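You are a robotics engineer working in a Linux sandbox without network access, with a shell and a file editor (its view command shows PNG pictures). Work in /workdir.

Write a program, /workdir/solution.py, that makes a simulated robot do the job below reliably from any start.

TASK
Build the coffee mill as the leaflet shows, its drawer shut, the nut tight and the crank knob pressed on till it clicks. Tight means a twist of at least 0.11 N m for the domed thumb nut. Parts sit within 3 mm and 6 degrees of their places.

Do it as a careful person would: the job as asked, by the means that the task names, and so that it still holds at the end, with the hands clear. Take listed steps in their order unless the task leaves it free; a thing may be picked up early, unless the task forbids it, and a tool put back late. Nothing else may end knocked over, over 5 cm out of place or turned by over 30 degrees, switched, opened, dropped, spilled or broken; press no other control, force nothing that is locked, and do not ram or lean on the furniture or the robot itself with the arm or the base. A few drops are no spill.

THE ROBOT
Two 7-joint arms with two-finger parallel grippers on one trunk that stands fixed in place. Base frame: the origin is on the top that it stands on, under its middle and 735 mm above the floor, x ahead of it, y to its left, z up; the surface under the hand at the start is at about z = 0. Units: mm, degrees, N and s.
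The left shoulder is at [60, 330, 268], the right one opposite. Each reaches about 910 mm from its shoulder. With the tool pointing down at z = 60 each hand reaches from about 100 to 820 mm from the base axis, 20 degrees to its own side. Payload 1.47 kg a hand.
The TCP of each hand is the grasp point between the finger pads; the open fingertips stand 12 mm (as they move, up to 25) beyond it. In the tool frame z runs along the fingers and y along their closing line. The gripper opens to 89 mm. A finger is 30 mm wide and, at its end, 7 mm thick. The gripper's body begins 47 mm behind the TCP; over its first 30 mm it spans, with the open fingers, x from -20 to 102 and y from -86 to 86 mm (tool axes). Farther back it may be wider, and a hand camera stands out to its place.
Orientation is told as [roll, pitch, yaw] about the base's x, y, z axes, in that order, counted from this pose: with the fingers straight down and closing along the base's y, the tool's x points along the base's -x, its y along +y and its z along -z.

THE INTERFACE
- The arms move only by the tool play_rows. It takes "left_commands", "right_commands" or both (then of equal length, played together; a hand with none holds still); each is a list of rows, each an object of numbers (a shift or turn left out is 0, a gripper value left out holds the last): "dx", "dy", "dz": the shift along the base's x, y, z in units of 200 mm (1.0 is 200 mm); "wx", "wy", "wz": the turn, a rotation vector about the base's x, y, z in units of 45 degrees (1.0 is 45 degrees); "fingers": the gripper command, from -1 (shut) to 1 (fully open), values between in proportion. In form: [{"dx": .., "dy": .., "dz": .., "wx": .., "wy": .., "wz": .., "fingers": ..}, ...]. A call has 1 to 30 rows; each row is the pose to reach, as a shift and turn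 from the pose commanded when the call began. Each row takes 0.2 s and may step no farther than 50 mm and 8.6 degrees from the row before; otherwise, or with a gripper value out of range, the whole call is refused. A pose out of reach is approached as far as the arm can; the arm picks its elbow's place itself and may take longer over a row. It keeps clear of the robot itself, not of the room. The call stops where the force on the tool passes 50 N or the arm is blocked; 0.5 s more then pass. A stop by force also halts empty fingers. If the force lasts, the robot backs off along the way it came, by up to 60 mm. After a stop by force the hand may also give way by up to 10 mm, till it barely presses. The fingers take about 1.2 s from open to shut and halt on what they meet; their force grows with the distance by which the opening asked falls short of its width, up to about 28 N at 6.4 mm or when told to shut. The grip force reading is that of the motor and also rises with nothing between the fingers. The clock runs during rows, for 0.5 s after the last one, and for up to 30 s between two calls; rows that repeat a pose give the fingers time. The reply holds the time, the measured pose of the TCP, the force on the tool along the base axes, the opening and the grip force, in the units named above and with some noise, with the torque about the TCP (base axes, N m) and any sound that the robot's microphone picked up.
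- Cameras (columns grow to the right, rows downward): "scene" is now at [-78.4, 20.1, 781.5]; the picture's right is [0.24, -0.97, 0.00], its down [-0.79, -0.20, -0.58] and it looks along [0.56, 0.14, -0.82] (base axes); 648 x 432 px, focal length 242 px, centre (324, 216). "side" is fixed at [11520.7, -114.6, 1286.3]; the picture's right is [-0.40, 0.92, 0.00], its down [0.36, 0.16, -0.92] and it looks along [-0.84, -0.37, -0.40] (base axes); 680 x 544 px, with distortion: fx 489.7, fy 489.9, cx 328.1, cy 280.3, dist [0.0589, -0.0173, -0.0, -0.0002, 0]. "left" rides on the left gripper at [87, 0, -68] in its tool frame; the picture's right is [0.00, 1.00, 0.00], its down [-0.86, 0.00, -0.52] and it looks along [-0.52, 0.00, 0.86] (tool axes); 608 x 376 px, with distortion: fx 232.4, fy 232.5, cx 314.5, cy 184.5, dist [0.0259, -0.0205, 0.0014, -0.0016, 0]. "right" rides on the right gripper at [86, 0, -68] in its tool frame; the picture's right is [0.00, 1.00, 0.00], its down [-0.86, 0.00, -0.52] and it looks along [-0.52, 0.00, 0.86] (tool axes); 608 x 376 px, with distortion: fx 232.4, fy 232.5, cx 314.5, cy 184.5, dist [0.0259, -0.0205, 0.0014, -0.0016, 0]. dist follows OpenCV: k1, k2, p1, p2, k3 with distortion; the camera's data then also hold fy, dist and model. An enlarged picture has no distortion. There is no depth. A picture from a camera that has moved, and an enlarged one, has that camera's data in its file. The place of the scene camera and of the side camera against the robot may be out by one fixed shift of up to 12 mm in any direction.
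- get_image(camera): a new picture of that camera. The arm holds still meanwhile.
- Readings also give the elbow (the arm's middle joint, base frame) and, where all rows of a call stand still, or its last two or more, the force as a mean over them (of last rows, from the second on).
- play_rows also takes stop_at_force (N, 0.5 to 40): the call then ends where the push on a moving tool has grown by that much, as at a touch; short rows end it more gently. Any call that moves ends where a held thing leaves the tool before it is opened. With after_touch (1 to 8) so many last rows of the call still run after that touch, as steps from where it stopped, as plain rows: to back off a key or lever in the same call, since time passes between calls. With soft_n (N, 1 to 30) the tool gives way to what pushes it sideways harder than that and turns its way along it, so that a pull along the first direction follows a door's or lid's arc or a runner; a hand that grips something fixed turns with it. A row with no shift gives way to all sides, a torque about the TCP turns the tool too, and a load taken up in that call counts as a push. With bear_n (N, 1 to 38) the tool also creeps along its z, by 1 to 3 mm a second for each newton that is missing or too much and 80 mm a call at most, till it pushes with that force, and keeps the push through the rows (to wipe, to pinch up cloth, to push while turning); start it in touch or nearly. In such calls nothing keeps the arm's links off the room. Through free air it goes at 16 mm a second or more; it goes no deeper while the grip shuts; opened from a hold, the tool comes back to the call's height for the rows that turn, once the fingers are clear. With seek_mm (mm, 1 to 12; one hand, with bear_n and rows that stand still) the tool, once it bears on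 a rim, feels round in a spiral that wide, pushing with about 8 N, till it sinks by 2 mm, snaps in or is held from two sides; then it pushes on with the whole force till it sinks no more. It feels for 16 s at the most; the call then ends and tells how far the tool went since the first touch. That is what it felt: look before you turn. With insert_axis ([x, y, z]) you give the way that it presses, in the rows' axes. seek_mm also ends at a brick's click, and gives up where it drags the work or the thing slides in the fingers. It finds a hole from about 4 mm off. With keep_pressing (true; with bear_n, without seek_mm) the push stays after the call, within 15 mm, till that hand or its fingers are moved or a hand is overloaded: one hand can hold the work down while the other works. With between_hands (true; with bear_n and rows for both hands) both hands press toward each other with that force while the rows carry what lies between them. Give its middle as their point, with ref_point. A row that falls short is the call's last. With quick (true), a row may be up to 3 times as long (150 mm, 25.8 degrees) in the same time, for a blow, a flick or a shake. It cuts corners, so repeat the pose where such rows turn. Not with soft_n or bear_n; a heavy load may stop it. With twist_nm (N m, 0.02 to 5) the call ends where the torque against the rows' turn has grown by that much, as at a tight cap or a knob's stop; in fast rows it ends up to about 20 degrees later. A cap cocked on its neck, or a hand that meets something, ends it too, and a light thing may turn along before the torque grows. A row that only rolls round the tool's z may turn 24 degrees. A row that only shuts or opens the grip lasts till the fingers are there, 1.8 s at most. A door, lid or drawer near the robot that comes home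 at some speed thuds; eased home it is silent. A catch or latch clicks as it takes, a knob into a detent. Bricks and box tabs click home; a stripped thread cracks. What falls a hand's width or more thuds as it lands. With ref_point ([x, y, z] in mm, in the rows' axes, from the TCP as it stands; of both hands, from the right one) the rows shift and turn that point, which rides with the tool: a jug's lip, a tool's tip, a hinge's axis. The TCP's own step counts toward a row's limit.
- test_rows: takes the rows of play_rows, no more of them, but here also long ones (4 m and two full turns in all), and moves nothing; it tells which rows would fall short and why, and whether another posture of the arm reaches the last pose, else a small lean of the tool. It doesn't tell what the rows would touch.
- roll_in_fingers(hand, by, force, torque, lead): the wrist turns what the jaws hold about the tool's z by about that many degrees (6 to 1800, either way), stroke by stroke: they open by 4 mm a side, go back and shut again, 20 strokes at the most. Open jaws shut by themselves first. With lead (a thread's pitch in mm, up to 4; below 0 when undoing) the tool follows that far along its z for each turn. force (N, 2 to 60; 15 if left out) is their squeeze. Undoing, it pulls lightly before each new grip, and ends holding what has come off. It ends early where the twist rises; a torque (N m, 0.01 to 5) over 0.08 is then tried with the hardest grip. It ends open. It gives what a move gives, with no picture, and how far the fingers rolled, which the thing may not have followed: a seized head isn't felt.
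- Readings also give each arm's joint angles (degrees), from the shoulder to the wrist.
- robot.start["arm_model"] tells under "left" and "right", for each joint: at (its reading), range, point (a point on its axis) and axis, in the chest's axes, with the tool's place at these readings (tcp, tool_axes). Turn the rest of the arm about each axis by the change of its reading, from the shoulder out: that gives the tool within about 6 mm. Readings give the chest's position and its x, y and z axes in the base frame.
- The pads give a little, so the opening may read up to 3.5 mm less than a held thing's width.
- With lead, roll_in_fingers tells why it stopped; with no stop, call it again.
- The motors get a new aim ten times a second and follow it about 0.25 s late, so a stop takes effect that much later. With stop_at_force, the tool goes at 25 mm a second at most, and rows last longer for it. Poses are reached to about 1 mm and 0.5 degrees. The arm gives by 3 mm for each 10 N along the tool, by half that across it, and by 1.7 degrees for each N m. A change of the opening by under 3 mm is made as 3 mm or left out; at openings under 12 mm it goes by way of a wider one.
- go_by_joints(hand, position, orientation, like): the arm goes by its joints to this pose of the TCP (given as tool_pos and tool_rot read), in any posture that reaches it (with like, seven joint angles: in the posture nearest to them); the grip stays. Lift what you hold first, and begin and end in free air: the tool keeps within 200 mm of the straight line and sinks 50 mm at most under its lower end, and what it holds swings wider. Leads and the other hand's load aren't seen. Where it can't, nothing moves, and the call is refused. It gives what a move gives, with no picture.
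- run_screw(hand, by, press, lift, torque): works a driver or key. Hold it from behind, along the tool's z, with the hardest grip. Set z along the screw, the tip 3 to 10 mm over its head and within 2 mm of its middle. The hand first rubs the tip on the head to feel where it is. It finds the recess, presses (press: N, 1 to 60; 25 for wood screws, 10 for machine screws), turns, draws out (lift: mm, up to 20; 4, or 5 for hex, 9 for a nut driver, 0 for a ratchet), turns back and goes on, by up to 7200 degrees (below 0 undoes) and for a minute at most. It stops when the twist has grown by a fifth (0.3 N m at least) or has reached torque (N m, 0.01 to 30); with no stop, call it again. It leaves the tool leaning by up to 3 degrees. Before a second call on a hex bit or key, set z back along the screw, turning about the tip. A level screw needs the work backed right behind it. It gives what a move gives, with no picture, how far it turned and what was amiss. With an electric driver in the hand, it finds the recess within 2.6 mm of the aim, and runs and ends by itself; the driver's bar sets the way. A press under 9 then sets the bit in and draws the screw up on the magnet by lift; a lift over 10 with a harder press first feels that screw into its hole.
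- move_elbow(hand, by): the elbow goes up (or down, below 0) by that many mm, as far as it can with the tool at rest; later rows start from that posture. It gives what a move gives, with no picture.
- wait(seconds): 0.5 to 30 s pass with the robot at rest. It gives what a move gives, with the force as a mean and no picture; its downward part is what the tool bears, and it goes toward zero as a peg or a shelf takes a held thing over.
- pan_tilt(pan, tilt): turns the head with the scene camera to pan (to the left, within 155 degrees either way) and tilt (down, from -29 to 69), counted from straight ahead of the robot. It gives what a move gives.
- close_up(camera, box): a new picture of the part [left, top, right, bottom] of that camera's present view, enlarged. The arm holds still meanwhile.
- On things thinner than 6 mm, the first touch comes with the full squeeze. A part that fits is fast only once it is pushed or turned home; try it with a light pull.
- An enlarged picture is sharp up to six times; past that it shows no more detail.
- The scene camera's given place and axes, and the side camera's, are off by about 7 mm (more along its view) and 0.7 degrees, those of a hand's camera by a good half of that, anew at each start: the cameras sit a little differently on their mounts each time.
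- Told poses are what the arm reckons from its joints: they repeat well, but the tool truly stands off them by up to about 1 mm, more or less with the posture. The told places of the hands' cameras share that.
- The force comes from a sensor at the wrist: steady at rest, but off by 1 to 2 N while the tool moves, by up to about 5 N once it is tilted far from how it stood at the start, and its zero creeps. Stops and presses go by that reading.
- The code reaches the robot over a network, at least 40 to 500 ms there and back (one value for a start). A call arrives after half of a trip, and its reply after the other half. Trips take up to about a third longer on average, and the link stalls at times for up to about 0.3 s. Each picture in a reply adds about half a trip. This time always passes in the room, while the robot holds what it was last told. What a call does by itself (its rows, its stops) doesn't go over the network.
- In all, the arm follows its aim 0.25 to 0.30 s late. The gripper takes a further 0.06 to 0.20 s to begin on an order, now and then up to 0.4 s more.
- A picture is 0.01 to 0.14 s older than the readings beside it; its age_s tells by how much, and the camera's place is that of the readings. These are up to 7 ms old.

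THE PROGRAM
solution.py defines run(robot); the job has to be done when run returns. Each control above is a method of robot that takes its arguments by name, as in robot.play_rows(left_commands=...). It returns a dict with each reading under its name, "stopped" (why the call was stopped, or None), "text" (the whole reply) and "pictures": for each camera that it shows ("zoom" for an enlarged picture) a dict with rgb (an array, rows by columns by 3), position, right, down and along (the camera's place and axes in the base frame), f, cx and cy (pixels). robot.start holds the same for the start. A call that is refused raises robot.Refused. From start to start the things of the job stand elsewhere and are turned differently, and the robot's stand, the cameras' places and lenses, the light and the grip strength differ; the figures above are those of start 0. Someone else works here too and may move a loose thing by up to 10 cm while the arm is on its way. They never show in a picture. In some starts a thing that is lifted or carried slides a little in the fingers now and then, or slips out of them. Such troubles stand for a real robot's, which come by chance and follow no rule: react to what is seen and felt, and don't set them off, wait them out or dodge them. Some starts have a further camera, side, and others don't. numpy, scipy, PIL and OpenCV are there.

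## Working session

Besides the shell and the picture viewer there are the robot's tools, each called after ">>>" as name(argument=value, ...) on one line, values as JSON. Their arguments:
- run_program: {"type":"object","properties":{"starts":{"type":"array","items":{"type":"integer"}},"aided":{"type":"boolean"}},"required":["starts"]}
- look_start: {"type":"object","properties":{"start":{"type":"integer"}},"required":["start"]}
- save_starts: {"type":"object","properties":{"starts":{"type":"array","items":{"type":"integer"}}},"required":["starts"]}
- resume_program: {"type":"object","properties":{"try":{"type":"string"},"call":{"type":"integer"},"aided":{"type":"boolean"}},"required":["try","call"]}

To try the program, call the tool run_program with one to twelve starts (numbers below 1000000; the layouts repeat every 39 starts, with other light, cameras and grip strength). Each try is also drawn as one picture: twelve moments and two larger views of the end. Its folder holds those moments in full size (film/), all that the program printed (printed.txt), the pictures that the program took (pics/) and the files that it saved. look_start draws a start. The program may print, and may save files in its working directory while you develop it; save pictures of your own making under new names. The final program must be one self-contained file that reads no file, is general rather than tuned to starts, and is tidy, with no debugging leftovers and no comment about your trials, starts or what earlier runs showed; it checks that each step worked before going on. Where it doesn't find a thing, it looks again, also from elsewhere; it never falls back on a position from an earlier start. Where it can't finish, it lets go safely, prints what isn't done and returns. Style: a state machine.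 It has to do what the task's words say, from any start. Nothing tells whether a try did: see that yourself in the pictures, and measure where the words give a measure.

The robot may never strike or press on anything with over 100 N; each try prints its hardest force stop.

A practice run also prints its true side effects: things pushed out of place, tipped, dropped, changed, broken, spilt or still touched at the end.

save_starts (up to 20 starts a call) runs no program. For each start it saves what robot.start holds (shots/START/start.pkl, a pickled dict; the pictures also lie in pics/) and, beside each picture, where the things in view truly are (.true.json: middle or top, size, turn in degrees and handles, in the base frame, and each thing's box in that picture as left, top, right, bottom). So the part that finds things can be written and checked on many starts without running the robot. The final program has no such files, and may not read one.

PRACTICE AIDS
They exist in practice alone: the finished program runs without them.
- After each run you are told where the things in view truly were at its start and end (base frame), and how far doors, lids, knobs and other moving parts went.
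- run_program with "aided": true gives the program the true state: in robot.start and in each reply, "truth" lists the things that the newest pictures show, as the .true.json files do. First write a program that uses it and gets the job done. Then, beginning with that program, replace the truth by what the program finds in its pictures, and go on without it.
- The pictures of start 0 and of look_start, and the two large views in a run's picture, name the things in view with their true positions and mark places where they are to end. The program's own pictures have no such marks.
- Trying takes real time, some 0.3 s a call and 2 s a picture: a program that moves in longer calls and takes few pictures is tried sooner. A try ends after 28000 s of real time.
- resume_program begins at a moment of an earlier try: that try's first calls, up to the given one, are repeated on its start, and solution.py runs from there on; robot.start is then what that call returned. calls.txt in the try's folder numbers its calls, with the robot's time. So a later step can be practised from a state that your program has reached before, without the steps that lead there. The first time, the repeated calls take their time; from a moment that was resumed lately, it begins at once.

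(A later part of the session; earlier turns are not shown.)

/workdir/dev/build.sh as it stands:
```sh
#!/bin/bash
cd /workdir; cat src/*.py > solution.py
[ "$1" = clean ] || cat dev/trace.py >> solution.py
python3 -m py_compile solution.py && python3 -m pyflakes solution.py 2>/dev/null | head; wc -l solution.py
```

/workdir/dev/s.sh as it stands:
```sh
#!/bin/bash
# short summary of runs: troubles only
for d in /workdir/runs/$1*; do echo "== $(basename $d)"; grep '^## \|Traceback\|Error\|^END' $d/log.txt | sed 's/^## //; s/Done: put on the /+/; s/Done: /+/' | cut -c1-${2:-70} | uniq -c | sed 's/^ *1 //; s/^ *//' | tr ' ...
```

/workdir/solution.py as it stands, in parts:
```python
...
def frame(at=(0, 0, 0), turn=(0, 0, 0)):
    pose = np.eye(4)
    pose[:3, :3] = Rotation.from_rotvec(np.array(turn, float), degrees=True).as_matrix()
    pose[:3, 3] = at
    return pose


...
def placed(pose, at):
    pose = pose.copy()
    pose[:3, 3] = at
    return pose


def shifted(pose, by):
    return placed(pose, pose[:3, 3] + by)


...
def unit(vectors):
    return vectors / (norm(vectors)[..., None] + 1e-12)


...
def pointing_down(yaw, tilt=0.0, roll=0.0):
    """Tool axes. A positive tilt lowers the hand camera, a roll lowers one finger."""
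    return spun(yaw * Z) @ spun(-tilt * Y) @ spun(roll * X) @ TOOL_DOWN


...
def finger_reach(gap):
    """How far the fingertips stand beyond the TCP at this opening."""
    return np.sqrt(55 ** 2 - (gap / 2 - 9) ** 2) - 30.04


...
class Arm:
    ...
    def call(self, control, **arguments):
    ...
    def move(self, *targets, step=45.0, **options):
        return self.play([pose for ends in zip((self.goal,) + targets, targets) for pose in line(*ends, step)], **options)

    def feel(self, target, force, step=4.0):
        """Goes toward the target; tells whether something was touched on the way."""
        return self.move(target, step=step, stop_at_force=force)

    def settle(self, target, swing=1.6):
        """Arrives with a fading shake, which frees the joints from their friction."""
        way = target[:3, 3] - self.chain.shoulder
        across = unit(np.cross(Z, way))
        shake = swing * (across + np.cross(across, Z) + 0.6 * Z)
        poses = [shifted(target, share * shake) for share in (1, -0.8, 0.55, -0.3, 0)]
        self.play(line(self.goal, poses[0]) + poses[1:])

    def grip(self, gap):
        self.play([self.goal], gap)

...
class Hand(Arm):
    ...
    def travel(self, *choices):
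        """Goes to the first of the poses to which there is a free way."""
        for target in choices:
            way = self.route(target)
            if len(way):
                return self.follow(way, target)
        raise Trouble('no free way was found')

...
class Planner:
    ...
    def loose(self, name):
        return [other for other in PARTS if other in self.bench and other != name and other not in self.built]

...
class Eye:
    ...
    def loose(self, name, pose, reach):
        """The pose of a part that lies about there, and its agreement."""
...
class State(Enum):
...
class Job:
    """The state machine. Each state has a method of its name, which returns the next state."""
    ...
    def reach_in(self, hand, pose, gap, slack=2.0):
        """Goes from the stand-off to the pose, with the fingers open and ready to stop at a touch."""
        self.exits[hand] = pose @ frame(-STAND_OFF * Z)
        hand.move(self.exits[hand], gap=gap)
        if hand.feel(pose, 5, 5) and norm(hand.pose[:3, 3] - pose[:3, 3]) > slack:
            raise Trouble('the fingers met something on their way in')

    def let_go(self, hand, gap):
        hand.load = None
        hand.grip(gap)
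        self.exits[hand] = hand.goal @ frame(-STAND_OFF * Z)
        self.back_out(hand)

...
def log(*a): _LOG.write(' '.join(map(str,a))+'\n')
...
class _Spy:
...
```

>>> run_program(starts=[2,5,3,9], aided=true)

```text
start 2: the program ran to its end; ended at 1042 s after 452 calls; force stops 0; side effects: none; picture: runs/034_start2/film.png
truly, at the start (base frame, mm): grounds drawer middle [403.0, -336.0, 34.0], turned -92.0 degrees; mill spindle middle [385.0, -158.0, 73.0], turned 0.0 degrees; cone burr middle [215.0, -195.0, 22.0], turned -124.0 degrees; ring burr middle [285.0, -241.0, 24.0], turned 52.0 degrees; bean hopper middle [693.0, -175.0, 31.0], turned 72.0 degrees; copper hopper lid middle [866.0, -179.0, 21.0], turned -22.0 degrees; setting ring middle [592.0, -400.0, 13.0], turned -11.0 degrees; mill crank middle [898.0, -350.0, 22.0], turned 154.0 degrees; domed thumb nut middle [672.0, -327.0, 19.0], turned -170.0 degrees; wooden crank knob middle [630.0, -297.0, 21.0], turned -76.0 degrees; coffee mill leaflet middle [545.0, 13.0, 142.0], turned 0.0 degrees; inlaid mill case middle [545.0, -202.0, 58.0], turned 0.0 degrees; coffee mill board middle [545.0, -158.0, 14.0], turned 0.0 degrees
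truly, at the end (base frame, mm): grounds drawer middle [545.0, -221.0, 44.0], turned 0.0 degrees; mill spindle middle [545.0, -203.0, 134.0], turned 172.0 degrees; ring burr middle [545.0, -203.0, 102.0], turned 96.0 degrees; bean hopper middle [544.0, -203.0, 129.0], turned 67.0 degrees; copper hopper lid middle [544.0, -202.0, 157.0], turned -74.0 degrees; setting ring middle [544.0, -202.0, 173.0], turned 11.0 degrees; mill crank middle [584.0, -202.0, 191.0], turned 1.0 degrees; domed thumb nut middle [545.0, -203.0, 196.0], turned -57.0 degrees; wooden crank knob middle [623.0, -202.0, 204.0], turned 42.0 degrees
The coffee mill is built.

start 5: the program ran to its end; ended at 1318 s after 531 calls; force stops 0; side effects: none; picture: runs/034_start5/film.png
truly, at the start (base frame, mm): grounds drawer middle [545.0, -294.0, 34.0], turned -155.0 degrees; mill spindle middle [385.0, -108.0, 73.0], turned 0.0 degrees; cone burr middle [251.0, -124.0, 22.0], turned 64.0 degrees; ring burr middle [379.0, -277.0, 24.0], turned -106.0 degrees; bean hopper middle [715.0, -108.0, 31.0], turned 0.0 degrees; copper hopper lid middle [876.0, -49.0, 21.0], turned -118.0 degrees; setting ring middle [643.0, -334.0, 13.0], turned 9.0 degrees; mill crank middle [828.0, -212.0, 22.0], turned -149.0 degrees; domed thumb nut middle [639.0, -212.0, 19.0], turned 100.0 degrees; wooden crank knob middle [919.0, -279.0, 21.0], turned -146.0 degrees; coffee mill leaflet middle [545.0, 63.0, 142.0], turned 0.0 degrees; inlaid mill case middle [545.0, -152.0, 58.0], turned 0.0 degrees; coffee mill board middle [545.0, -108.0, 14.0], turned 0.0 degrees
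truly, at the end (base frame, mm): grounds drawer middle [545.0, -171.0, 44.0], turned 0.0 degrees; mill spindle middle [545.0, -153.0, 134.0], turned 172.0 degrees; cone burr middle [545.0, -153.0, 103.0], turned -150.0 degrees; ring burr middle [545.0, -153.0, 102.0], turned -77.0 degrees; bean hopper middle [543.0, -153.0, 129.0], turned 15.0 degrees; copper hopper lid middle [544.0, -153.0, 157.0], turned -82.0 degrees; setting ring middle [544.0, -153.0, 173.0], turned 67.0 degrees; mill crank middle [583.0, -153.0, 191.0], turned 0.0 degrees; domed thumb nut middle [545.0, -153.0, 196.0], turned 132.0 degrees; wooden crank knob middle [623.0, -154.0, 204.0], turned 131.0 degrees
The coffee mill is built.

start 3: the program ran to its end; ended at 1202 s after 563 calls; force stops 0; side effects: none; picture: runs/034_start3/film.png
truly, at the start (base frame, mm): grounds drawer middle [402.0, -257.0, 34.0], turned -85.0 degrees; mill spindle middle [385.0, -108.0, 73.0], turned 0.0 degrees; cone burr middle [265.0, -116.0, 22.0], turned 136.0 degrees; ring burr middle [385.0, -356.0, 24.0], turned -93.0 degrees; bean hopper middle [714.0, -131.0, 31.0], turned 163.0 degrees; copper hopper lid middle [882.0, -69.0, 21.0], turned 126.0 degrees; setting ring middle [532.0, -378.0, 13.0], turned 11.0 degrees; mill crank middle [533.0, -360.0, 30.0], turned -140.0 degrees; domed thumb nut middle [796.0, -190.0, 19.0], turned 98.0 degrees; wooden crank knob middle [599.0, -269.0, 21.0], turned -113.0 degrees; inlaid mill case middle [545.0, -152.0, 58.0], turned 0.0 degrees; coffee mill leaflet middle [545.0, 63.0, 142.0], turned 0.0 degrees; coffee mill board middle [545.0, -108.0, 14.0], turned 0.0 degrees
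truly, at the end (base frame, mm): grounds drawer middle [545.0, -171.0, 44.0], turned 0.0 degrees; mill spindle middle [544.0, -153.0, 133.0], turned 171.0 degrees; cone burr middle [544.0, -153.0, 103.0], turned 32.0 degrees; ring burr middle [545.0, -153.0, 102.0], turned -51.0 degrees; bean hopper middle [544.0, -153.0, 129.0], turned 172.0 degrees; copper hopper lid middle [544.0, -153.0, 157.0], turned 156.0 degrees; setting ring middle [544.0, -153.0, 173.0], turned 52.0 degrees; mill crank middle [583.0, -154.0, 191.0], turned -1.0 degrees; domed thumb nut middle [544.0, -153.0, 196.0], turned -130.0 degrees; wooden crank knob middle [622.0, -155.0, 204.0], turned 2.0 degrees
The coffee mill is built.

start 9: the program ran to its end; ended at 951 s after 436 calls; force stops 0; side effects: none; picture: runs/034_start9/film.png
truly, at the start (base frame, mm): grounds drawer middle [448.0, -293.0, 34.0], turned -6.0 degrees; mill spindle middle [385.0, -108.0, 73.0], turned 0.0 degrees; cone burr middle [229.0, -49.0, 22.0], turned -146.0 degrees; ring burr middle [350.0, -258.0, 24.0], turned 113.0 degrees; bean hopper middle [705.0, -97.0, 31.0], turned 96.0 degrees; copper hopper lid middle [850.0, -117.0, 21.0], turned 110.0 degrees; setting ring middle [626.0, -274.0, 13.0], turned -135.0 degrees; mill crank middle [627.0, -339.0, 22.0], turned 75.0 degrees; domed thumb nut middle [556.0, -320.0, 19.0], turned 174.0 degrees; wooden crank knob middle [907.0, -229.0, 21.0], turned 172.0 degrees; coffee mill leaflet middle [545.0, 63.0, 142.0], turned 0.0 degrees; inlaid mill case middle [545.0, -152.0, 58.0], turned 0.0 degrees; coffee mill board middle [545.0, -108.0, 14.0], turned 0.0 degrees
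truly, at the end (base frame, mm): grounds drawer middle [545.0, -171.0, 44.0], turned 0.0 degrees; mill spindle middle [545.0, -153.0, 133.0], turned -22.0 degrees; cone burr middle [306.0, -36.0, 22.0], turned -127.0 degrees; ring burr middle [350.0, -258.0, 24.0], turned 113.0 degrees; bean hopper middle [705.0, -97.0, 31.0], turned 96.0 degrees; copper hopper lid middle [850.0, -117.0, 21.0], turned 110.0 degrees; setting ring middle [626.0, -274.0, 13.0], turned -135.0 degrees; mill crank middle [627.0, -339.0, 22.0], turned 75.0 degrees; domed thumb nut middle [705.0, -328.0, 19.0], turned 169.0 degrees; wooden crank knob middle [907.0, -229.0, 21.0], turned 172.0 degrees; coffee mill board middle [545.0, -108.0, 14.0], turned 0.0 degrees; coffee mill leaflet middle [545.0, 63.0, 142.0], turned 0.0 degrees; inlaid mill case middle [545.0, -152.0, 58.0], turned 0.0 degrees; pot stand leaflet middle [-39.0, 50.0, -162.0], turned 90.0 degrees
Not done: put on the cone burr; put on the ring burr; put on
```

```bash
cd /workdir; dev/s.sh 034 90
```

```text
== 034_start2
PICK: the fingers closed to 0.0 mm on the setting ring|+put in the drawer|+shut the drawer|+set in the spindle|+cone burr|+ring burr|+hopper|+lid|+setting ring|ALIGN: the spindle is not seen in the case|+crank|+nut|+tighten the nut|+knob|+click the knob home|+turn the crank as the leaflet shows|+see that the drawer is still shut|The coffee mill is built.|END t1042 real 1803 cpu 210|
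== 034_start3
PICK: the setting ring is not where it was seen|PICK: the crank lies otherwise than it seemed|PICK: the crank is not where it was seen|+put in the drawer|+shut the drawer|+set in the spindle|ALIGN: the cone slipped out of the fingers|+cone burr|+ring burr|+hopper|+lid|+setting ring|+crank|+nut|+tighten the nut|PICK: the knob is not where it was seen|+knob|+click the knob home|+turn the crank as the leaflet shows|+see that the drawer is still shut|The coffee mill is built.|END t1202 real 2048 cpu 313|
== 034_start5
+put in the drawer|+shut the drawer|+set in the spindle|+cone burr|+ring burr|+hopper|+lid|PICK: the setting ring slipped out of the fingers|ALIGN: the setting ring slipped out of the fingers|+setting ring|+crank|+nut|+tighten the nut|+knob|+click the knob home|+turn the crank as the leaflet shows|+see that the drawer is still shut|The coffee mill is built.|END t1318 real 2113 cpu 282|
== 034_start9
+put in the drawer|+shut the drawer|+set in the spindle|3 PICK: the cone slipped out of the fingers|PICK: the cone is caught on something|2 PICK: the cone slipped out of the fingers|PICK: the cone is caught on something|4 PICK: the cone slipped out of the fingers|FINISH: the cone slipped out of the fingers|Not done: put on the cone burr; put on the ring burr; put on the hopper; put on the lid; p|END t951 real 1432 cpu 424|
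```

```bash
cd /workdir && awk '/Done: set in the spindle/{p=1} p' runs/034_start9/log.txt | cut -c1-200 | grep -v '^CHOOSE\|^RECOVER\|^PLAN\|go_b' | head -75
```

```text
## Done: set in the spindle
  plan cone final tilt -40>-40 lift 20 w 21.5 41.5 [] at [237 -58 43] to [548 -165 144]
PICK cone call 126 t241 real 415 cpu 112
    127 r play1 t269 [544.1 -235.4 262.2] [0 -40 90] F [-0.1 0.1 0.0] g 41.7 
  P27 loose cone 0.86 [228.3 -48.7 9.0] y-0.6 t0.0  | err [-0.7 0.3 -0.5] true y-146.0 t0 0.6s
    132 r play1 t278 [261.7 -92.7 93.0] [-0 40 -53] F [0.0 0.1 0.2] g 41.7 
    133 r play14f t281 [237.1 -59.5 43.1] [-0 40 -53] F [0.2 0.1 0.2] g 41.7 
    134 r play5 t283 [237.2 -59.6 43.1] [-0 40 -53] F [-0.3 0.3 0.0] g 41.7 
    135 r play1 t284 [237.3 -59.7 44.0] [-0 40 -53] F [-0.8 -0.8 3.0] g 20.7 
    136 r play5f t286 [238.2 -60.2 53.0] [0 40 -53] F [-0.2 -1.8 5.2] g 0.0 TOUCH
## PICK: the cone slipped out of the fingers
    137 r play1 t288 [238.0 -60.4 53.6] [-0 40 -53] F [-0.4 0.1 0.0] g 41.2 
    138 r play1 t288 [235.0 -59.1 60.9] [-0 40 -53] F [-0.2 0.2 0.0] g 41.2 
LOCATE cone call 138 t288 real 456 cpu 113
  P28 candidates cone 0.77 [225 -39 22] t0 0.67 [225 -42 22] t180 0.54 [-57 -13 11] t100 0.53 [-12 -25 11] t100 true [225.0, -41.0, 22.0] 0
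  P29 loose cone 0.84 [223.7 -39.5 9.0] y-0.3 t0.0  | err [-1.3 1.5 -0.5] true y-150.0 t0 0.6s
  P30 loose cone 0.61 [223.7 -40.1 36.8] y179.8 t173.5  | err [-1.5 2.3 2.4] true y-150.0 t0 0.6s
  P31 loose cone 0.35 [-62.7 -2.5 13.3] y97.9 t100.2  | err [-286.0 26.3 -10.9] true y-150.0 t0 0.6s
  P32 loose cone 0.61 [-10.3 -8.6 13.3] y90.0 t100.2  | err [-235.2 20.1 -10.9] true y-150.0 t0 0.6s
  P34 loose cone 1.00 [224.2 -41.3 9.1] y4.9 t0.2  | err [-0.8 -0.3 -0.4] true y-150.0 t0 0.6s
  P35 loose cone 0.49 [214.4 -35.1 22.3] y166.3 t100.2  | err [1.3 3.0 -1.9] true y-150.0 t0 0.7s
  plan cone final tilt -40>-40 lift 20 w 21.5 41.5 [] at [211 -39 44] to [548 -165 144]
PICK cone call 156 t307 real 523 cpu 144
    157 r play1 t337 [223.6 -28.8 137.2] [0 -10 90] F [0.0 0.2 0.0] g 41.2 
    159 r play13 t340 [169.5 -31.3 92.9] [0 40 170] F [-0.3 -0.2 0.1] g 41.2 
  P36 loose cone 0.95 [225.1 -41.1 9.1] y4.8 t0.1  | err [0.1 -0.1 -0.4] true y-150.0 t0 0.6s
    162 r play1 t343 [170.6 -31.3 92.9] [0 40 170] F [-0.4 -0.4 0.2] g 41.2 
    163 r play14f t346 [210.9 -38.9 43.0] [0 40 170] F [-0.2 0.1 0.2] g 41.2 
    164 r play5 t348 [211.3 -38.8 43.6] [0 40 170] F [-0.2 0.1 0.0] g 41.2 
    165 r play1 t349 [211.1 -38.4 44.2] [0 40 170] F [-0.1 0.7 2.2] g 20.7 
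    166 r play5f t350 [209.4 -37.8 52.0] [0 40 170] F [-4.1 -1.1 11.1] g 0.0 TOUCH
## PICK: the cone slipped out of the fingers
    167 r play1 t352 [209.3 -38.3 51.9] [0 40 170] F [-0.2 -0.4 0.1] g 40.9 
    168 r play1 t353 [213.2 -39.7 59.6] [0 40 170] F [-0.3 -0.1 -0.2] g 40.9 
LOCATE cone call 168 t353 real 560 cpu 145
  P37 candidates cone 0.75 [231 -42 22] t180 0.73 [234 -42 22] t0 0.56 [-57 -16 11] t100 0.52 [-54 8 11] t100 true [234.0, -42.0, 22.0] 0
  P38 loose cone 0.66 [232.2 -41.7 41.3] y178.8 t173.7  | err [-0.5 0.8 6.9] true y-134.0 t0 0.6s
  P39 loose cone 0.83 [233.3 -41.2 9.0] y0.2 t0.0  | err [-0.7 0.8 -0.5] true y-134.0 t0 0.5s
  P40 loose cone 0.33 [-56.3 -3.8 13.3] y85.8 t100.2  | err [-291.2 25.9 -10.9] true y-134.0 t0 0.6s
  P41 loose cone 0.27 [-56.2 -1.2 13.3] y-86.8 t100.2  | err [-290.9 53.1 -10.9] true y-134.0 t0 0.6s
  P43 loose cone 0.95 [233.7 -42.6 9.1] y-0.3 t0.2  | err [-0.3 -0.6 -0.4] true y-134.0 t0 0.6s
  P44 loose cone 0.37 [228.2 -48.6 14.8] y177.3 t100.1  | err [4.0 0.8 -9.4] true y-134.0 t0 0.6s
  plan cone final tilt -40>-40 lift 20 w 21.5 41.5 [] at [220 -41 44] to [548 -165 144]
PICK cone call 186 t371 real 616 cpu 175
    187 r play1 t401 [242.9 -35.9 137.0] [0 -10 30] F [-0.1 -0.1 0.0] g 40.9 
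  P45 loose cone 0.94 [234.3 -42.3 9.2] y1.3 t0.1  | err [0.3 -0.3 -0.3] true y-134.0 t0 0.6s
    191 r play1 t410 [179.0 -36.0 93.3] [0 40 174] F [-0.3 -0.1 0.0] g 40.9 
    192 r play14f t413 [220.8 -40.7 43.4] [0 40 174] F [-0.3 -0.1 -0.1] g 40.9 
    193 r play5 t415 [220.5 -40.8 43.5] [0 40 174] F [-0.4 -0.4 0.1] g 40.9 
    194 r play1 t416 [219.8 -40.1 44.7] [0 40 174] F [-1.5 -0.3 2.9] g 20.4 
    195 r play5f t418 [219.3 -40.5 52.4] [0 40 174] F [-3.2 -1.5 7.0] g 0.0 TOUCH
## PICK: the cone slipped out of the fingers
    196 r play1 t420 [219.1 -40.9 52.6] [0 40 174] F [-0.3 -0.3 -0.2] g 41.7 
    197 r play1 t420 [221.5 -40.9 60.8] [-0 40 174] F [-0.3 -0.3 0.0] g 41.7 
LOCATE cone call 197 t420 real 658 cpu 176
  P46 candidates cone 0.72 [243 -42 22] t0 0.69 [240 -42 22] t180 0.55 [-57 -16 11] t100 0.50 [-57 8 11] t100 true [244.0, -42.0, 22.0] 0
  P47 loose cone 0.87 [242.7 -41.2 9.0] y0.6 t0.0  | err [-1.3 0.8 -0.5] true y-142.0 t0 0.6s
  P48 loose cone 0.64 [241.9 -41.7 40.1] y-179.1 t173.6  | err [-0.9 1.0 5.7] true y-142.0 t0 0.6s
  P49 loose cone 0.34 [-57.3 -3.4 13.3] y84.2 t100.2  | err [-302.5 26.3 -10.9] true y-142.0 t0 0.6s
  P50 loose cone 0.17 [-58.6 0.4 13.3] y-81.2 t100.2  | err [-304.5 54.5 -10.9] true y-142.0 t0 0.6s
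  P52 loose cone 0.96 [243.3 -42.5 9.1] y1.8 t0.1  | err [-0.6 -0.4 -0.4] true y-142.0 t0 0.6s
  P53 loose cone 0.39 [233.8 -47.8 22.3] y-151.0 t100.2  | err [0.5 0.2 -1.9] true y-142.0 t0 0.6s
  plan cone final tilt -40>-40 lift 20 w 21.5 41.5 [] at [251 -54 44] to [548 -165 144]
PICK cone call 215 t439 real 715 cpu 207
    216 r play1 t469 [252.3 -35.6 137.1] [-0 -10 30] F [-0.4 -0.1 -0.1] g 41.7 
  P54 loose cone 0.94 [243.1 -41.6 9.1] y1.3 t0.1  | err [-0.9 0.4 -0.4] true y-142.0 t0 0.6s
    220 r play1 t474 [271.9 -89.1 93.2] [-0 40 -59] F [-0.3 -0.4 -0.2] g 41.7 
    221 r play14f t477 [250.4 -53.3 43.7] [-0 40 -59] F [-0.2 -0.2 -0.2] g 41.7 
    222 r play5 t478 [250.4 -53.3 43.5] [-0 40 -59] F [-0.4 0.1 -0.2] g 41.7 
    223 r play1 t480 [250.6 -53.3 43.7] [-0 40 -59] F [0.3 0.0 0.6] g 21.6 
    224 r play5f t481 [251.8 -54.0 49.2] [0 41 -58] F [-1.3 -2.9 9.6] g 17.1 TOUCH
    225 r play1 t482 [252.0 -54.1 48.9] [0 41 -58] F [-5.2 -5.5 25.5] g 17.1 
    226 r play1 t485 [252.9 -55.5 52.2] [0 41 -58] F [-0.2 -0.3 -0.3] g 41.2 
    227 r play3 t486 [272.0 -89.1 90.3] [0 40 -59] F [-0.1 -0.2 -0.4] g 41.2 
## PICK: the cone is caught on something
```

```bash
cd /workdir && grep -h -A22 '^PICK cone' runs/03[234]_*/log.txt | grep 'load cone\|plan\|play1 .* g [12][0-9]\.\|play5f' | cut -c1-140 | head -50
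cat > dev/exp_cone.py <<'EOF'

def run(robot):
    job=Job(_Spy(robot,dict(robot.start))); st=State.FIND_BOARD
    while st is not State.CHOOSE: st=getattr(job,st.name.lower())()
    h=job.hand; name='cone'
    for tilt,tip,off in [(0,20,0),(0,16,0),(0,12,0),(0,8,0),(0,4,0),(-20,13,0),(-20,7,5),(-40,3,15),(-40,5.5,12),(-40,8,9),(-40,13.4,0)]:
        pose=job.bench[name]; yaw=130
        def G(p):
            T=placed(pointing_down(yaw,tilt),p[:3,3]+tip*Z); return T@frame((off*np.sign(T[2,0]+1e-6),0,-finger_reach(22)))
        h.grip(44); h.travel(G(pose)@frame(-65*Z)); pose,a=job.eye.loose(name,pose,12); pose=placed(np.eye(4),np.r_[pose[:2,3],9]); g=G(pose); job.bench.pop(name)
        job.reach_in(h,g,44); h.settle(g,1.0); h.grip(0); o=[h.gap,h.force]
        h.call('wait',seconds=2); o+=[h.gap,h.force]
        h.move(shifted(g,6*Z),step=3); o+=[h.gap,h.force]
        for i in range(3): h.call('wait',seconds=4); o+=[h.gap]
        log('EXP',tilt,tip,off,*o)
        h.feel(g,2,2); job.let_go(h,44); job.bench[name]=pose
EOF
dev/build.sh; cat dev/exp_cone.py >> solution.py
```

```text
    108 l play1 t241 [741.7 67.1 47.6] [0 20 123] F [0.4 -0.2 2.0] g 20.7 
    109 l play5f t243 [741.2 67.6 66.7] [0 20 123] F [0.2 0.2 -0.3] g 20.7 
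  P21 load cone 0.98 [545.0 189.3 214.5] y-14.9 t0.4 moved [-0.2 0.1 -0.6] [0.1 0.4 0.1] | err [-0.1 0.3 1.0] true y173.0 t0 1.0s
    122 l play1 t272 [554.2 159.1 147.9] [0 20 105] F [0.1 0.0 -0.1] g 20.7 
    204 l play1 t381 [848.4 115.5 46.0] [0 30 150] F [-0.3 -0.1 -0.4] g 21.8 
    205 l play5f t383 [848.1 115.6 65.2] [0 30 150] F [-0.7 0.1 -1.1] g 21.8 
  P36 load cone 0.99 [553.4 170.2 244.4] y-45.5 t0.7 moved [-0.2 -0.1 -0.3] [0.3 0.7 0.4] | err [0.3 1.3 -0.1] true y0.0 t0 1.1s
    311 r play1 t538 [213.0 -183.7 46.0] [0 30 105] F [0.0 0.9 0.2] g 21.6 
    312 r play5f t539 [213.0 -183.6 66.4] [0 30 105] F [0.0 0.6 -0.6] g 21.6 
  P40 load cone 0.95 [548.7 -220.1 244.2] y165.3 t0.3 moved [-0.4 0.2 -0.3] [0.0 0.1 0.0] | err [0.7 -1.1 0.7] true y41.0 t1 1.2s
    191 r play1 t375 [260.2 -134.0 43.2] [0 40 -46] F [0.4 -0.6 0.2] g 22.0 
    192 r play5f t377 [260.0 -133.7 63.3] [0 40 -46] F [0.2 -1.0 -0.3] g 22.0 
  P23 load cone 0.89 [545.8 -149.8 244.3] y-164.3 t0.5 moved [-0.4 -0.1 -0.5] [-0.0 0.1 0.1] | err [-0.3 0.3 -0.2] true y-100.0 t0 1.1s
    129 l play1 t289 [741.8 67.9 48.0] [0 20 121] F [-0.5 0.2 2.9] g 20.7 
    130 l play5f t291 [741.5 68.3 66.3] [0 20 121] F [0.0 0.3 -0.2] g 20.7 
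  P32 load cone 0.97 [556.2 188.7 213.4] y-30.0 t0.5 moved [1.3 0.1 1.1] [0.2 -0.4 0.1] | err [0.2 -0.4 2.9] true y158.0 t1 1.4s
    109 l play1 t222 [848.4 115.6 45.6] [0 30 150] F [-0.5 0.0 -0.1] g 22.1 
    110 l play5f t224 [847.8 115.1 65.9] [0 30 150] F [-0.3 0.0 -0.7] g 22.1 
  P23 load cone 0.97 [553.4 171.2 243.8] y-45.3 t0.7 moved [-0.5 -0.2 0.0] [0.6 0.1 0.6] | err [0.2 1.2 -0.7] true y0.0 t0 1.5s
    134 r play1 t280 [247.0 -118.1 47.2] [-0 20 121] F [-0.2 0.4 -0.4] g 21.6 
    135 r play5f t282 [247.2 -118.3 67.2] [-0 20 121] F [-0.4 0.5 -0.8] g 21.6 
  P31 load cone 0.94 [522.8 -186.8 214.3] y119.9 t0.3 moved [-0.8 -0.0 -0.4] [0.1 0.3 0.0] | err [-0.2 0.2 -0.2] true y-177.0 t0 1.4s
    121 r play1 t271 [207.1 -183.1 43.0] [0 40 128] F [0.2 0.6 0.2] g 22.4 
    122 r play5f t273 [206.8 -183.4 63.5] [0 40 128] F [0.1 0.7 -0.5] g 22.4 
  P22 load cone 0.89 [546.3 -202.6 244.1] y142.4 t0.0 moved [-0.3 0.1 -0.2] [0.0 -0.0 -0.2] | err [1.3 -0.6 0.6] true y17.0 t0 1.8s
    160 r play1 t347 [272.8 -127.8 43.4] [0 40 -53] F [0.7 -0.1 0.2] g 21.6 
    161 r play5f t348 [272.7 -127.7 63.7] [0 40 -53] F [0.3 0.1 -0.8] g 21.6 
    198 r play1 t417 [368.6 -164.7 39.7] [8 -10 121] F [-0.5 -1.1 1.6] g 23.5 
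    199 r play5f t418 [369.3 -165.0 59.4] [8 -10 121] F [0.1 0.6 -0.6] g 23.5 
  P45 load cone 0.95 [545.2 -133.5 243.6] y97.4 t0.6 moved [-0.5 -0.1 -1.5] [-0.2 0.6 -0.2] | err [-0.9 -2.6 2.1] true y-166.0 t1 1.7s
    140 r play1 t373 [258.8 -135.3 43.5] [0 40 -54] F [0.7 -1.1 0.5] g 21.6 
    141 r play5f t374 [258.7 -135.3 63.5] [0 40 -54] F [0.4 -1.4 -0.3] g 21.6 
  P30 load cone 0.90 [544.8 -152.1 245.1] y-52.4 t0.3 moved [0.3 -0.2 -0.8] [-0.0 0.2 0.1] | err [-0.3 -0.2 0.6] true y13.0 t0 1.7s
    135 r play1 t284 [237.3 -59.7 44.0] [-0 40 -53] F [-0.8 -0.8 3.0] g 20.7 
    136 r play5f t286 [238.2 -60.2 53.0] [0 40 -53] F [-0.2 -1.8 5.2] g 0.0 TOUCH
    165 r play1 t349 [211.1 -38.4 44.2] [0 40 170] F [-0.1 0.7 2.2] g 20.7 
    166 r play5f t350 [209.4 -37.8 52.0] [0 40 170] F [-4.1 -1.1 11.1] g 0.0 TOUCH
    194 r play1 t416 [219.8 -40.1 44.7] [0 40 174] F [-1.5 -0.3 2.9] g 20.4 
    195 r play5f t418 [219.3 -40.5 52.4] [0 40 174] F [-3.2 -1.5 7.0] g 0.0 TOUCH
    223 r play1 t480 [250.6 -53.3 43.7] [-0 40 -59] F [0.3 0.0 0.6] g 21.6 
    224 r play5f t481 [251.8 -54.0 49.2] [0 41 -58] F [-1.3 -2.9 9.6] g 17.1 TOUCH
    225 r play1 t482 [252.0 -54.1 48.9] [0 41 -58] F [-5.2 -5.5 25.5] g 17.1 
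    253 r play1 t549 [226.5 -30.8 45.1] [-0 40 172] F [-2.3 -0.7 5.0] g 19.9 
    254 r play5f t550 [225.9 -30.6 51.5] [-0 40 172] F [-3.2 -0.6 5.3] g 0.0 TOUCH
    280 r play1 t614 [236.9 -30.7 45.1] [-0 40 169] F [-2.2 -0.6 3.6] g 19.9 
    281 r play5f t615 [236.5 -30.4 52.1] [-0 40 169] F [-3.2 -0.9 7.6] g 0.0 TOUCH
    309 r play1 t681 [247.2 -34.7 44.0] [0 40 172] F [0.0 0.3 0.1] g 21.6 
    310 r play5f t682 [246.0 -33.5 48.2] [-0 40 172] F [-4.0 -1.9 10.5] g 17.9 TOUCH
    311 r play1 t683 [245.8 -33.4 48.0] [-0 41 171] F [-5.1 -5.4 22.3] g 17.9 
    340 r play1 t751 [255.2 -31.8 45.0] [-0 40 169] F [-1.7 0.1 3.0] g 20.4 
1948 solution.py
```

>>> run_program(starts=[9], aided=true)

```text
start 9: the program ran to its end; ended at 417 s after 199 calls; force stops 0; side effects: none; picture: runs/035_start9/film.png
truly, at the start (base frame, mm): grounds drawer middle [448.0, -293.0, 34.0], turned -6.0 degrees; mill spindle middle [385.0, -108.0, 73.0], turned 0.0 degrees; cone burr middle [229.0, -49.0, 22.0], turned -146.0 degrees; ring burr middle [350.0, -258.0, 24.0], turned 113.0 degrees; bean hopper middle [705.0, -97.0, 31.0], turned 96.0 degrees; copper hopper lid middle [850.0, -117.0, 21.0], turned 110.0 degrees; setting ring middle [626.0, -274.0, 13.0], turned -135.0 degrees; mill crank middle [627.0, -339.0, 22.0], turned 75.0 degrees; domed thumb nut middle [556.0, -320.0, 19.0], turned 174.0 degrees; wooden crank knob middle [907.0, -229.0, 21.0], turned 172.0 degrees; coffee mill leaflet middle [545.0, 63.0, 142.0], turned 0.0 degrees; inlaid mill case middle [545.0, -152.0, 58.0], turned 0.0 degrees; coffee mill board middle [545.0, -108.0, 14.0], turned 0.0 degrees
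truly, at the end (base frame, mm): grounds drawer middle [448.0, -293.0, 34.0], turned -6.0 degrees; mill spindle middle [385.0, -108.0, 73.0], turned 0.0 degrees; cone burr middle [239.0, -60.0, 22.0], turned -142.0 degrees; ring burr middle [350.0, -258.0, 24.0], turned 113.0 degrees; bean hopper middle [705.0, -97.0, 31.0], turned 96.0 degrees; copper hopper lid middle [850.0, -117.0, 21.0], turned 110.0 degrees; setting ring middle [626.0, -274.0, 13.0], turned -135.0 degrees; mill crank middle [627.0, -339.0, 22.0], turned 75.0 degrees; domed thumb nut middle [556.0, -320.0, 19.0], turned 174.0 degrees; wooden crank knob middle [907.0, -229.0, 21.0], turned 172.0 degrees; coffee mill leaflet middle [545.0, 63.0, 142.0], turned 0.0 degrees; coffee mill board middle [545.0, -108.0, 14.0], turned 0.0 degrees; inlaid mill case middle [545.0, -152.0, 58.0], turned 0.0 degrees; pot stand leaflet middle [-39.0, 50.0, -162.0], turned 90.0 degrees
```

```bash
cd /workdir && grep 'EXP\|loose cone\|Error' runs/035_start9/log.txt | cut -c1-170
```

```text
  P6 loose cone 0.97 [228.2 -49.2 9.0] y1.1 t0.1  | err [-0.8 -0.2 -0.5] true y-146.0 t0 0.5s
EXP 0 20 0 19.3 [0.1 0.1 0. ] 19.3 [-0.1  0.1  0. ] 19.3 [-0.2  0.  -1. ] 19.3 19.3 19.3
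  P7 loose cone 0.97 [227.8 -49.1 9.0] y1.0 t0.1  | err [-1.2 -0.1 -0.5] true y-146.0 t0 0.6s
EXP 0 16 0 21.3 [-0.2  0.   0. ] 21.3 [-0.2  0.1  0. ] 21.3 [-0.4 -0.1 -0.9] 21.3 21.3 21.3
  P8 loose cone 0.99 [227.9 -49.4 9.0] y-0.3 t0.1  | err [-0.1 -0.4 -0.5] true y-147.0 t0 0.6s
EXP 0 12 0 22.4 [-0.2  0.2  0.1] 22.4 [-0.3  0.1 -0.2] 22.4 [-0.2 -0.1 -1.2] 22.4 22.4 22.4
  P9 loose cone 0.98 [227.5 -49.0 9.0] y0.8 t0.1  | err [-0.5 0.0 -0.5] true y-147.0 t0 0.6s
EXP 0 8 0 24.4 [-0.2  0.1  0. ] 24.4 [-0.2  0.2 -0.1] 24.4 [-0.5  0.  -0.4] 24.4 24.4 24.4
  P10 loose cone 0.97 [227.3 -49.1 9.1] y0.5 t0.1  | err [-0.7 -0.0 -0.4] true y-148.0 t0 0.6s
EXP 0 4 0 25.5 [-0.3  0.3 -0.1] 25.5 [-0.5  0.2  0. ] 25.5 [-0.2  0.  -0.8] 25.5 25.5 25.5
  P11 loose cone 0.87 [228.1 -49.2 9.1] y-1.2 t0.1  | err [0.0 -0.1 -0.4] true y-148.0 t0 0.6s
EXP -20 13 0 21.3 [-0.5  0.5  0.7] 21.3 [-0.4  0.5  0.9] 21.3 [-0.4  0.1 -0.9] 21.3 21.3 21.3
  P12 loose cone 0.88 [228.2 -49.6 9.1] y1.5 t0.1  | err [-0.8 -0.6 -0.4] true y-154.0 t0 0.6s
EXP -20 7 5 24.1 [-0.5  0.4  0.3] 24.1 [-0.4  0.2 -0.1] 24.1 [-0.4  0.1 -0.9] 24.1 24.1 24.1
  P13 loose cone 0.82 [228.4 -49.1 9.0] y2.0 t0.0  | err [-0.6 -0.1 -0.5] true y-154.0 t0 0.6s
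EXP -40 3 15 25.2 [-0.5 -0.3  0.2] 25.2 [-0.3 -0.1  0.2] 25.2 [-0.4  0.1 -0.8] 25.2 25.2 25.2
  P14 loose cone 0.79 [228.3 -49.4 9.0] y-0.3 t0.0  | err [-0.7 -0.4 -0.5] true y-155.0 t0 0.5s
EXP -40 5.5 12 24.9 [-0.7  0.2 -0.1] 24.9 [-0.6  0.3  0. ] 24.9 [-0.5  0.  -0.5] 24.9 24.9 24.9
  P15 loose cone 0.81 [228.9 -49.4 9.0] y1.7 t0.0  | err [-0.2 -0.4 -0.5] true y-155.0 t0 0.6s
EXP -40 8 9 24.1 [-0.5  0.   0. ] 24.1 [-0.5  0.1  0.3] 18.8 [-0.9  1.7  2.5] 18.8 18.8 18.8
  P16 loose cone 0.82 [233.4 -53.9 9.0] y-1.0 t0.0  | err [0.4 -0.9 -0.5] true y-150.0 t0 0.6s
EXP -40 13.4 0 21.6 [-0.4  0.2  0.4] 21.6 [-0.5  0.5  0.6] 0.0 [-3.1  2.   6.8] 0.0 0.0 0.0
```

```bash
cd /workdir && cat > dev/exp_cone.py <<'EOF'

def run(robot):
    job=Job(_Spy(robot,dict(robot.start))); st=State.FIND_BOARD
    while st is not State.CHOOSE: st=getattr(job,st.name.lower())()
    h=job.hand; name='cone'; s=int(os.getcwd().split('start')[-1])
    for tilt,e,zc in [(-30,-8,3),(-30,-4,3),(-30,0,3),(-30,4,3),(-40,0,3),(-40,3,3),(-40,6,3),(-40,-3,3),(-50,0,3),(-50,3,3),(-50,6,3),(-50,9,3),(-50,-3,3),(-60,3,4),(-60,8,4),(-20,-14,8),(-30,-13,6),(-40,-6,3)]:
        pose=job.bench[name]; yaw=130
        def G(p):
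            T=pointing_down(yaw,tilt); fw=unit(T[:3,2]*(1,1,0)); T=placed(T,p[:3,3]+zc*Z+e*fw); return T@frame((15*np.sign(T[2,0]+1e-6),0,-finger_reach(24)))
        h.grip(44); h.travel(G(pose)@frame(-65*Z)); pose,a=job.eye.loose(name,pose,14); pose=placed(np.eye(4),np.r_[pose[:2,3],9]); g=G(pose); job.bench.pop(name)
        job.reach_in(h,g,44); h.settle(g,1.0); h.grip(0); o=[h.gap,h.force]
        h.move(shifted(g,8*Z),step=3); o+=[h.gap,h.force]
        h.settle(h.goal,2); h.call('wait',seconds=3); o+=[h.gap]
        log('EXP',tilt,e,zc,*o)
        if h.gap>o[0]-1: h.feel(g,2,2)
        job.let_go(h,44); job.bench[name]=pose
EOF
dev/build.sh; cat dev/exp_cone.py >> solution.py
```

```text
1948 solution.py
```

>>> run_program(starts=[9], aided=true)

```text
start 9: the program crashed; ended at 344 s after 211 calls; force stops 0; side effects: none; picture: runs/036_start9/film.png
truly, at the start (base frame, mm): grounds drawer middle [448.0, -293.0, 34.0], turned -6.0 degrees; mill spindle middle [385.0, -108.0, 73.0], turned 0.0 degrees; cone burr middle [229.0, -49.0, 22.0], turned -146.0 degrees; ring burr middle [350.0, -258.0, 24.0], turned 113.0 degrees; bean hopper middle [705.0, -97.0, 31.0], turned 96.0 degrees; copper hopper lid middle [850.0, -117.0, 21.0], turned 110.0 degrees; setting ring middle [626.0, -274.0, 13.0], turned -135.0 degrees; mill crank middle [627.0, -339.0, 22.0], turned 75.0 degrees; domed thumb nut middle [556.0, -320.0, 19.0], turned 174.0 degrees; wooden crank knob middle [907.0, -229.0, 21.0], turned 172.0 degrees; coffee mill leaflet middle [545.0, 63.0, 142.0], turned 0.0 degrees; inlaid mill case middle [545.0, -152.0, 58.0], turned 0.0 degrees; coffee mill board middle [545.0, -108.0, 14.0], turned 0.0 degrees
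truly, at the end (base frame, mm): grounds drawer middle [448.0, -293.0, 34.0], turned -6.0 degrees; mill spindle middle [385.0, -108.0, 73.0], turned 0.0 degrees; cone burr middle [228.0, -46.0, 22.0], turned -141.0 degrees; ring burr middle [350.0, -258.0, 24.0], turned 113.0 degrees; bean hopper middle [705.0, -97.0, 31.0], turned 96.0 degrees; copper hopper lid middle [850.0, -117.0, 21.0], turned 110.0 degrees; setting ring middle [626.0, -274.0, 13.0], turned -135.0 degrees; mill crank middle [627.0, -339.0, 22.0], turned 75.0 degrees; domed thumb nut middle [556.0, -320.0, 19.0], turned 174.0 degrees; wooden crank knob middle [907.0, -229.0, 21.0], turned 172.0 degrees; pot stand leaflet middle [-39.0, 50.0, -162.0], turned 90.0 degrees; coffee mill leaflet middle [545.0, 63.0, 142.0], turned 0.0 degrees; coffee mill board middle [545.0, -108.0, 14.0], turned 0.0 degrees; inlaid mill case middle [545.0, -152.0, 58.0], turned 0.0 degrees
Traceback (most recent call last):
  File "solution.py", line 1958, in run
    h.grip(44); h.travel(G(pose)@frame(-65*Z)); pose,a=job.eye.loose(name,pose,14); pose=placed(np.eye(4),np.r_[pose[:2,3],9]); g=G(pose); job.bench.pop(name)
                ~~~~~~~~^^^^^^^^^^^^^^^^^^^^^^
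  File "solution.py", line 674, in travel
    return self.follow(way, target)
           ~~~~~~~~~~~^^^^^^^^^^^^^
  File "solution.py", line 661, in follow
    self.move(poses[-1], step=25)
    ~~~~~~~~~^^^^^^^^^^^^^^^^^^^^
  File "solution.py", line 246, in move
    return self.play([pose for ends in zip((self.goal,) + targets, targets) for pose in line(*ends, step)], **options)
           ~~~~~~~~~^^^^^^^^^^^^^^^^^^^^^^^^^^^^^^^^^^^^^^^^^^^^^^^^^^^^^^^^^^^^^^^^^^^^^^^^^^^^^^^^^^^^^^^^^^^^^^^^^^
  File "solution.py", line 239, in play
    self.give_up_goal('a pose was out of reach')
    ~~~~~~~~~~~~~~~~~^^^^^^^^^^^^^^^^^^^^^^^^^^^
  File "solution.py", line 216, in give_up_goal
    raise Trouble(reason)
<run_path>.Trouble: a pose was out of reach
```

```bash
cd /workdir && grep 'EXP\|Error\|Trouble' runs/036_start9/log.txt | cut -c1-170; grep 'loose cone' runs/036_start9/log.txt | sed 's/.*err//' | cut -c1-20 | tr '\n' ' '
```

```text
EXP -30 -8 3 23.2 [-0.7  1.2  2.1] 23.2 [-0.3 -0.1 -0.7] 23.2
EXP -30 -4 3 24.9 [-0.3  0.3  0.1] 24.9 [-0.4 -0.1 -0.4] 24.9
EXP -30 0 3 25.2 [ 0.4 -0.8  1.1] 25.2 [-0.3 -0.1 -0.3] 25.2
EXP -30 4 3 25.2 [-0.5  0.1 -0.2] 25.2 [-0.4  0.  -0.6] 25.2
EXP -40 0 3 25.2 [-0.7  0.1  0. ] 25.2 [-0.7 -0.1 -0.6] 25.2
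EXP -40 3 3 25.2 [-0.5  0.4  0.1] 25.2 [-0.6  0.  -0.6] 25.2
EXP -40 6 3 0.0 [ 1.9 -2.9  6.3] 0.0 [-0.7  0.1  0. ] 0.0
EXP -40 -3 3 25.2 [-0.5 -0.1  0.3] 17.9 [-1.9  1.5  2.5] 0.0
EXP -50 0 3 17.9 [-5.2  4.4 10. ] 0.0 [-0.5  0.2 -0.1] 0.0
EXP -50 3 3 26.0 [-0.7  0.2  0. ] 26.0 [-0.5  0.  -0.6] 26.0
EXP -50 6 3 25.2 [ 0.  -0.3  1.1] 17.6 [ 1.4 -3.   5.3] 0.0
EXP -50 9 3 22.4 [-0.2 -1.9  4.4] 0.0 [ 2.5 -2.2  5.7] 0.0
EXP -50 -3 3 17.6 [-5.1  3.3 10.4] 0.0 [-0.5  0.1 -0.2] 0.0
 [-0.6 -0.1 -0.4] tr  [-0.7 0.2 -0.4] tru  [-0.5 -0.6 -0.5] tr  [-0.6 0.1 -0.5] tru  [-0.0 -0.0 -0.5] tr  [-0.5 0.3 -0.5] tru  [-1.0 0.3 -0.5] tru  [-0.0 -0.3 -0.5] tr  [-0.3 -0.9 -0.5] tr  [-0.8 -0.7 -0.5] tr  [-0.7 -0.5 -0.5] tr  [-0.3 0.2 -0.5] tru  [-0.7 -0.1 -0.5] tr 
```

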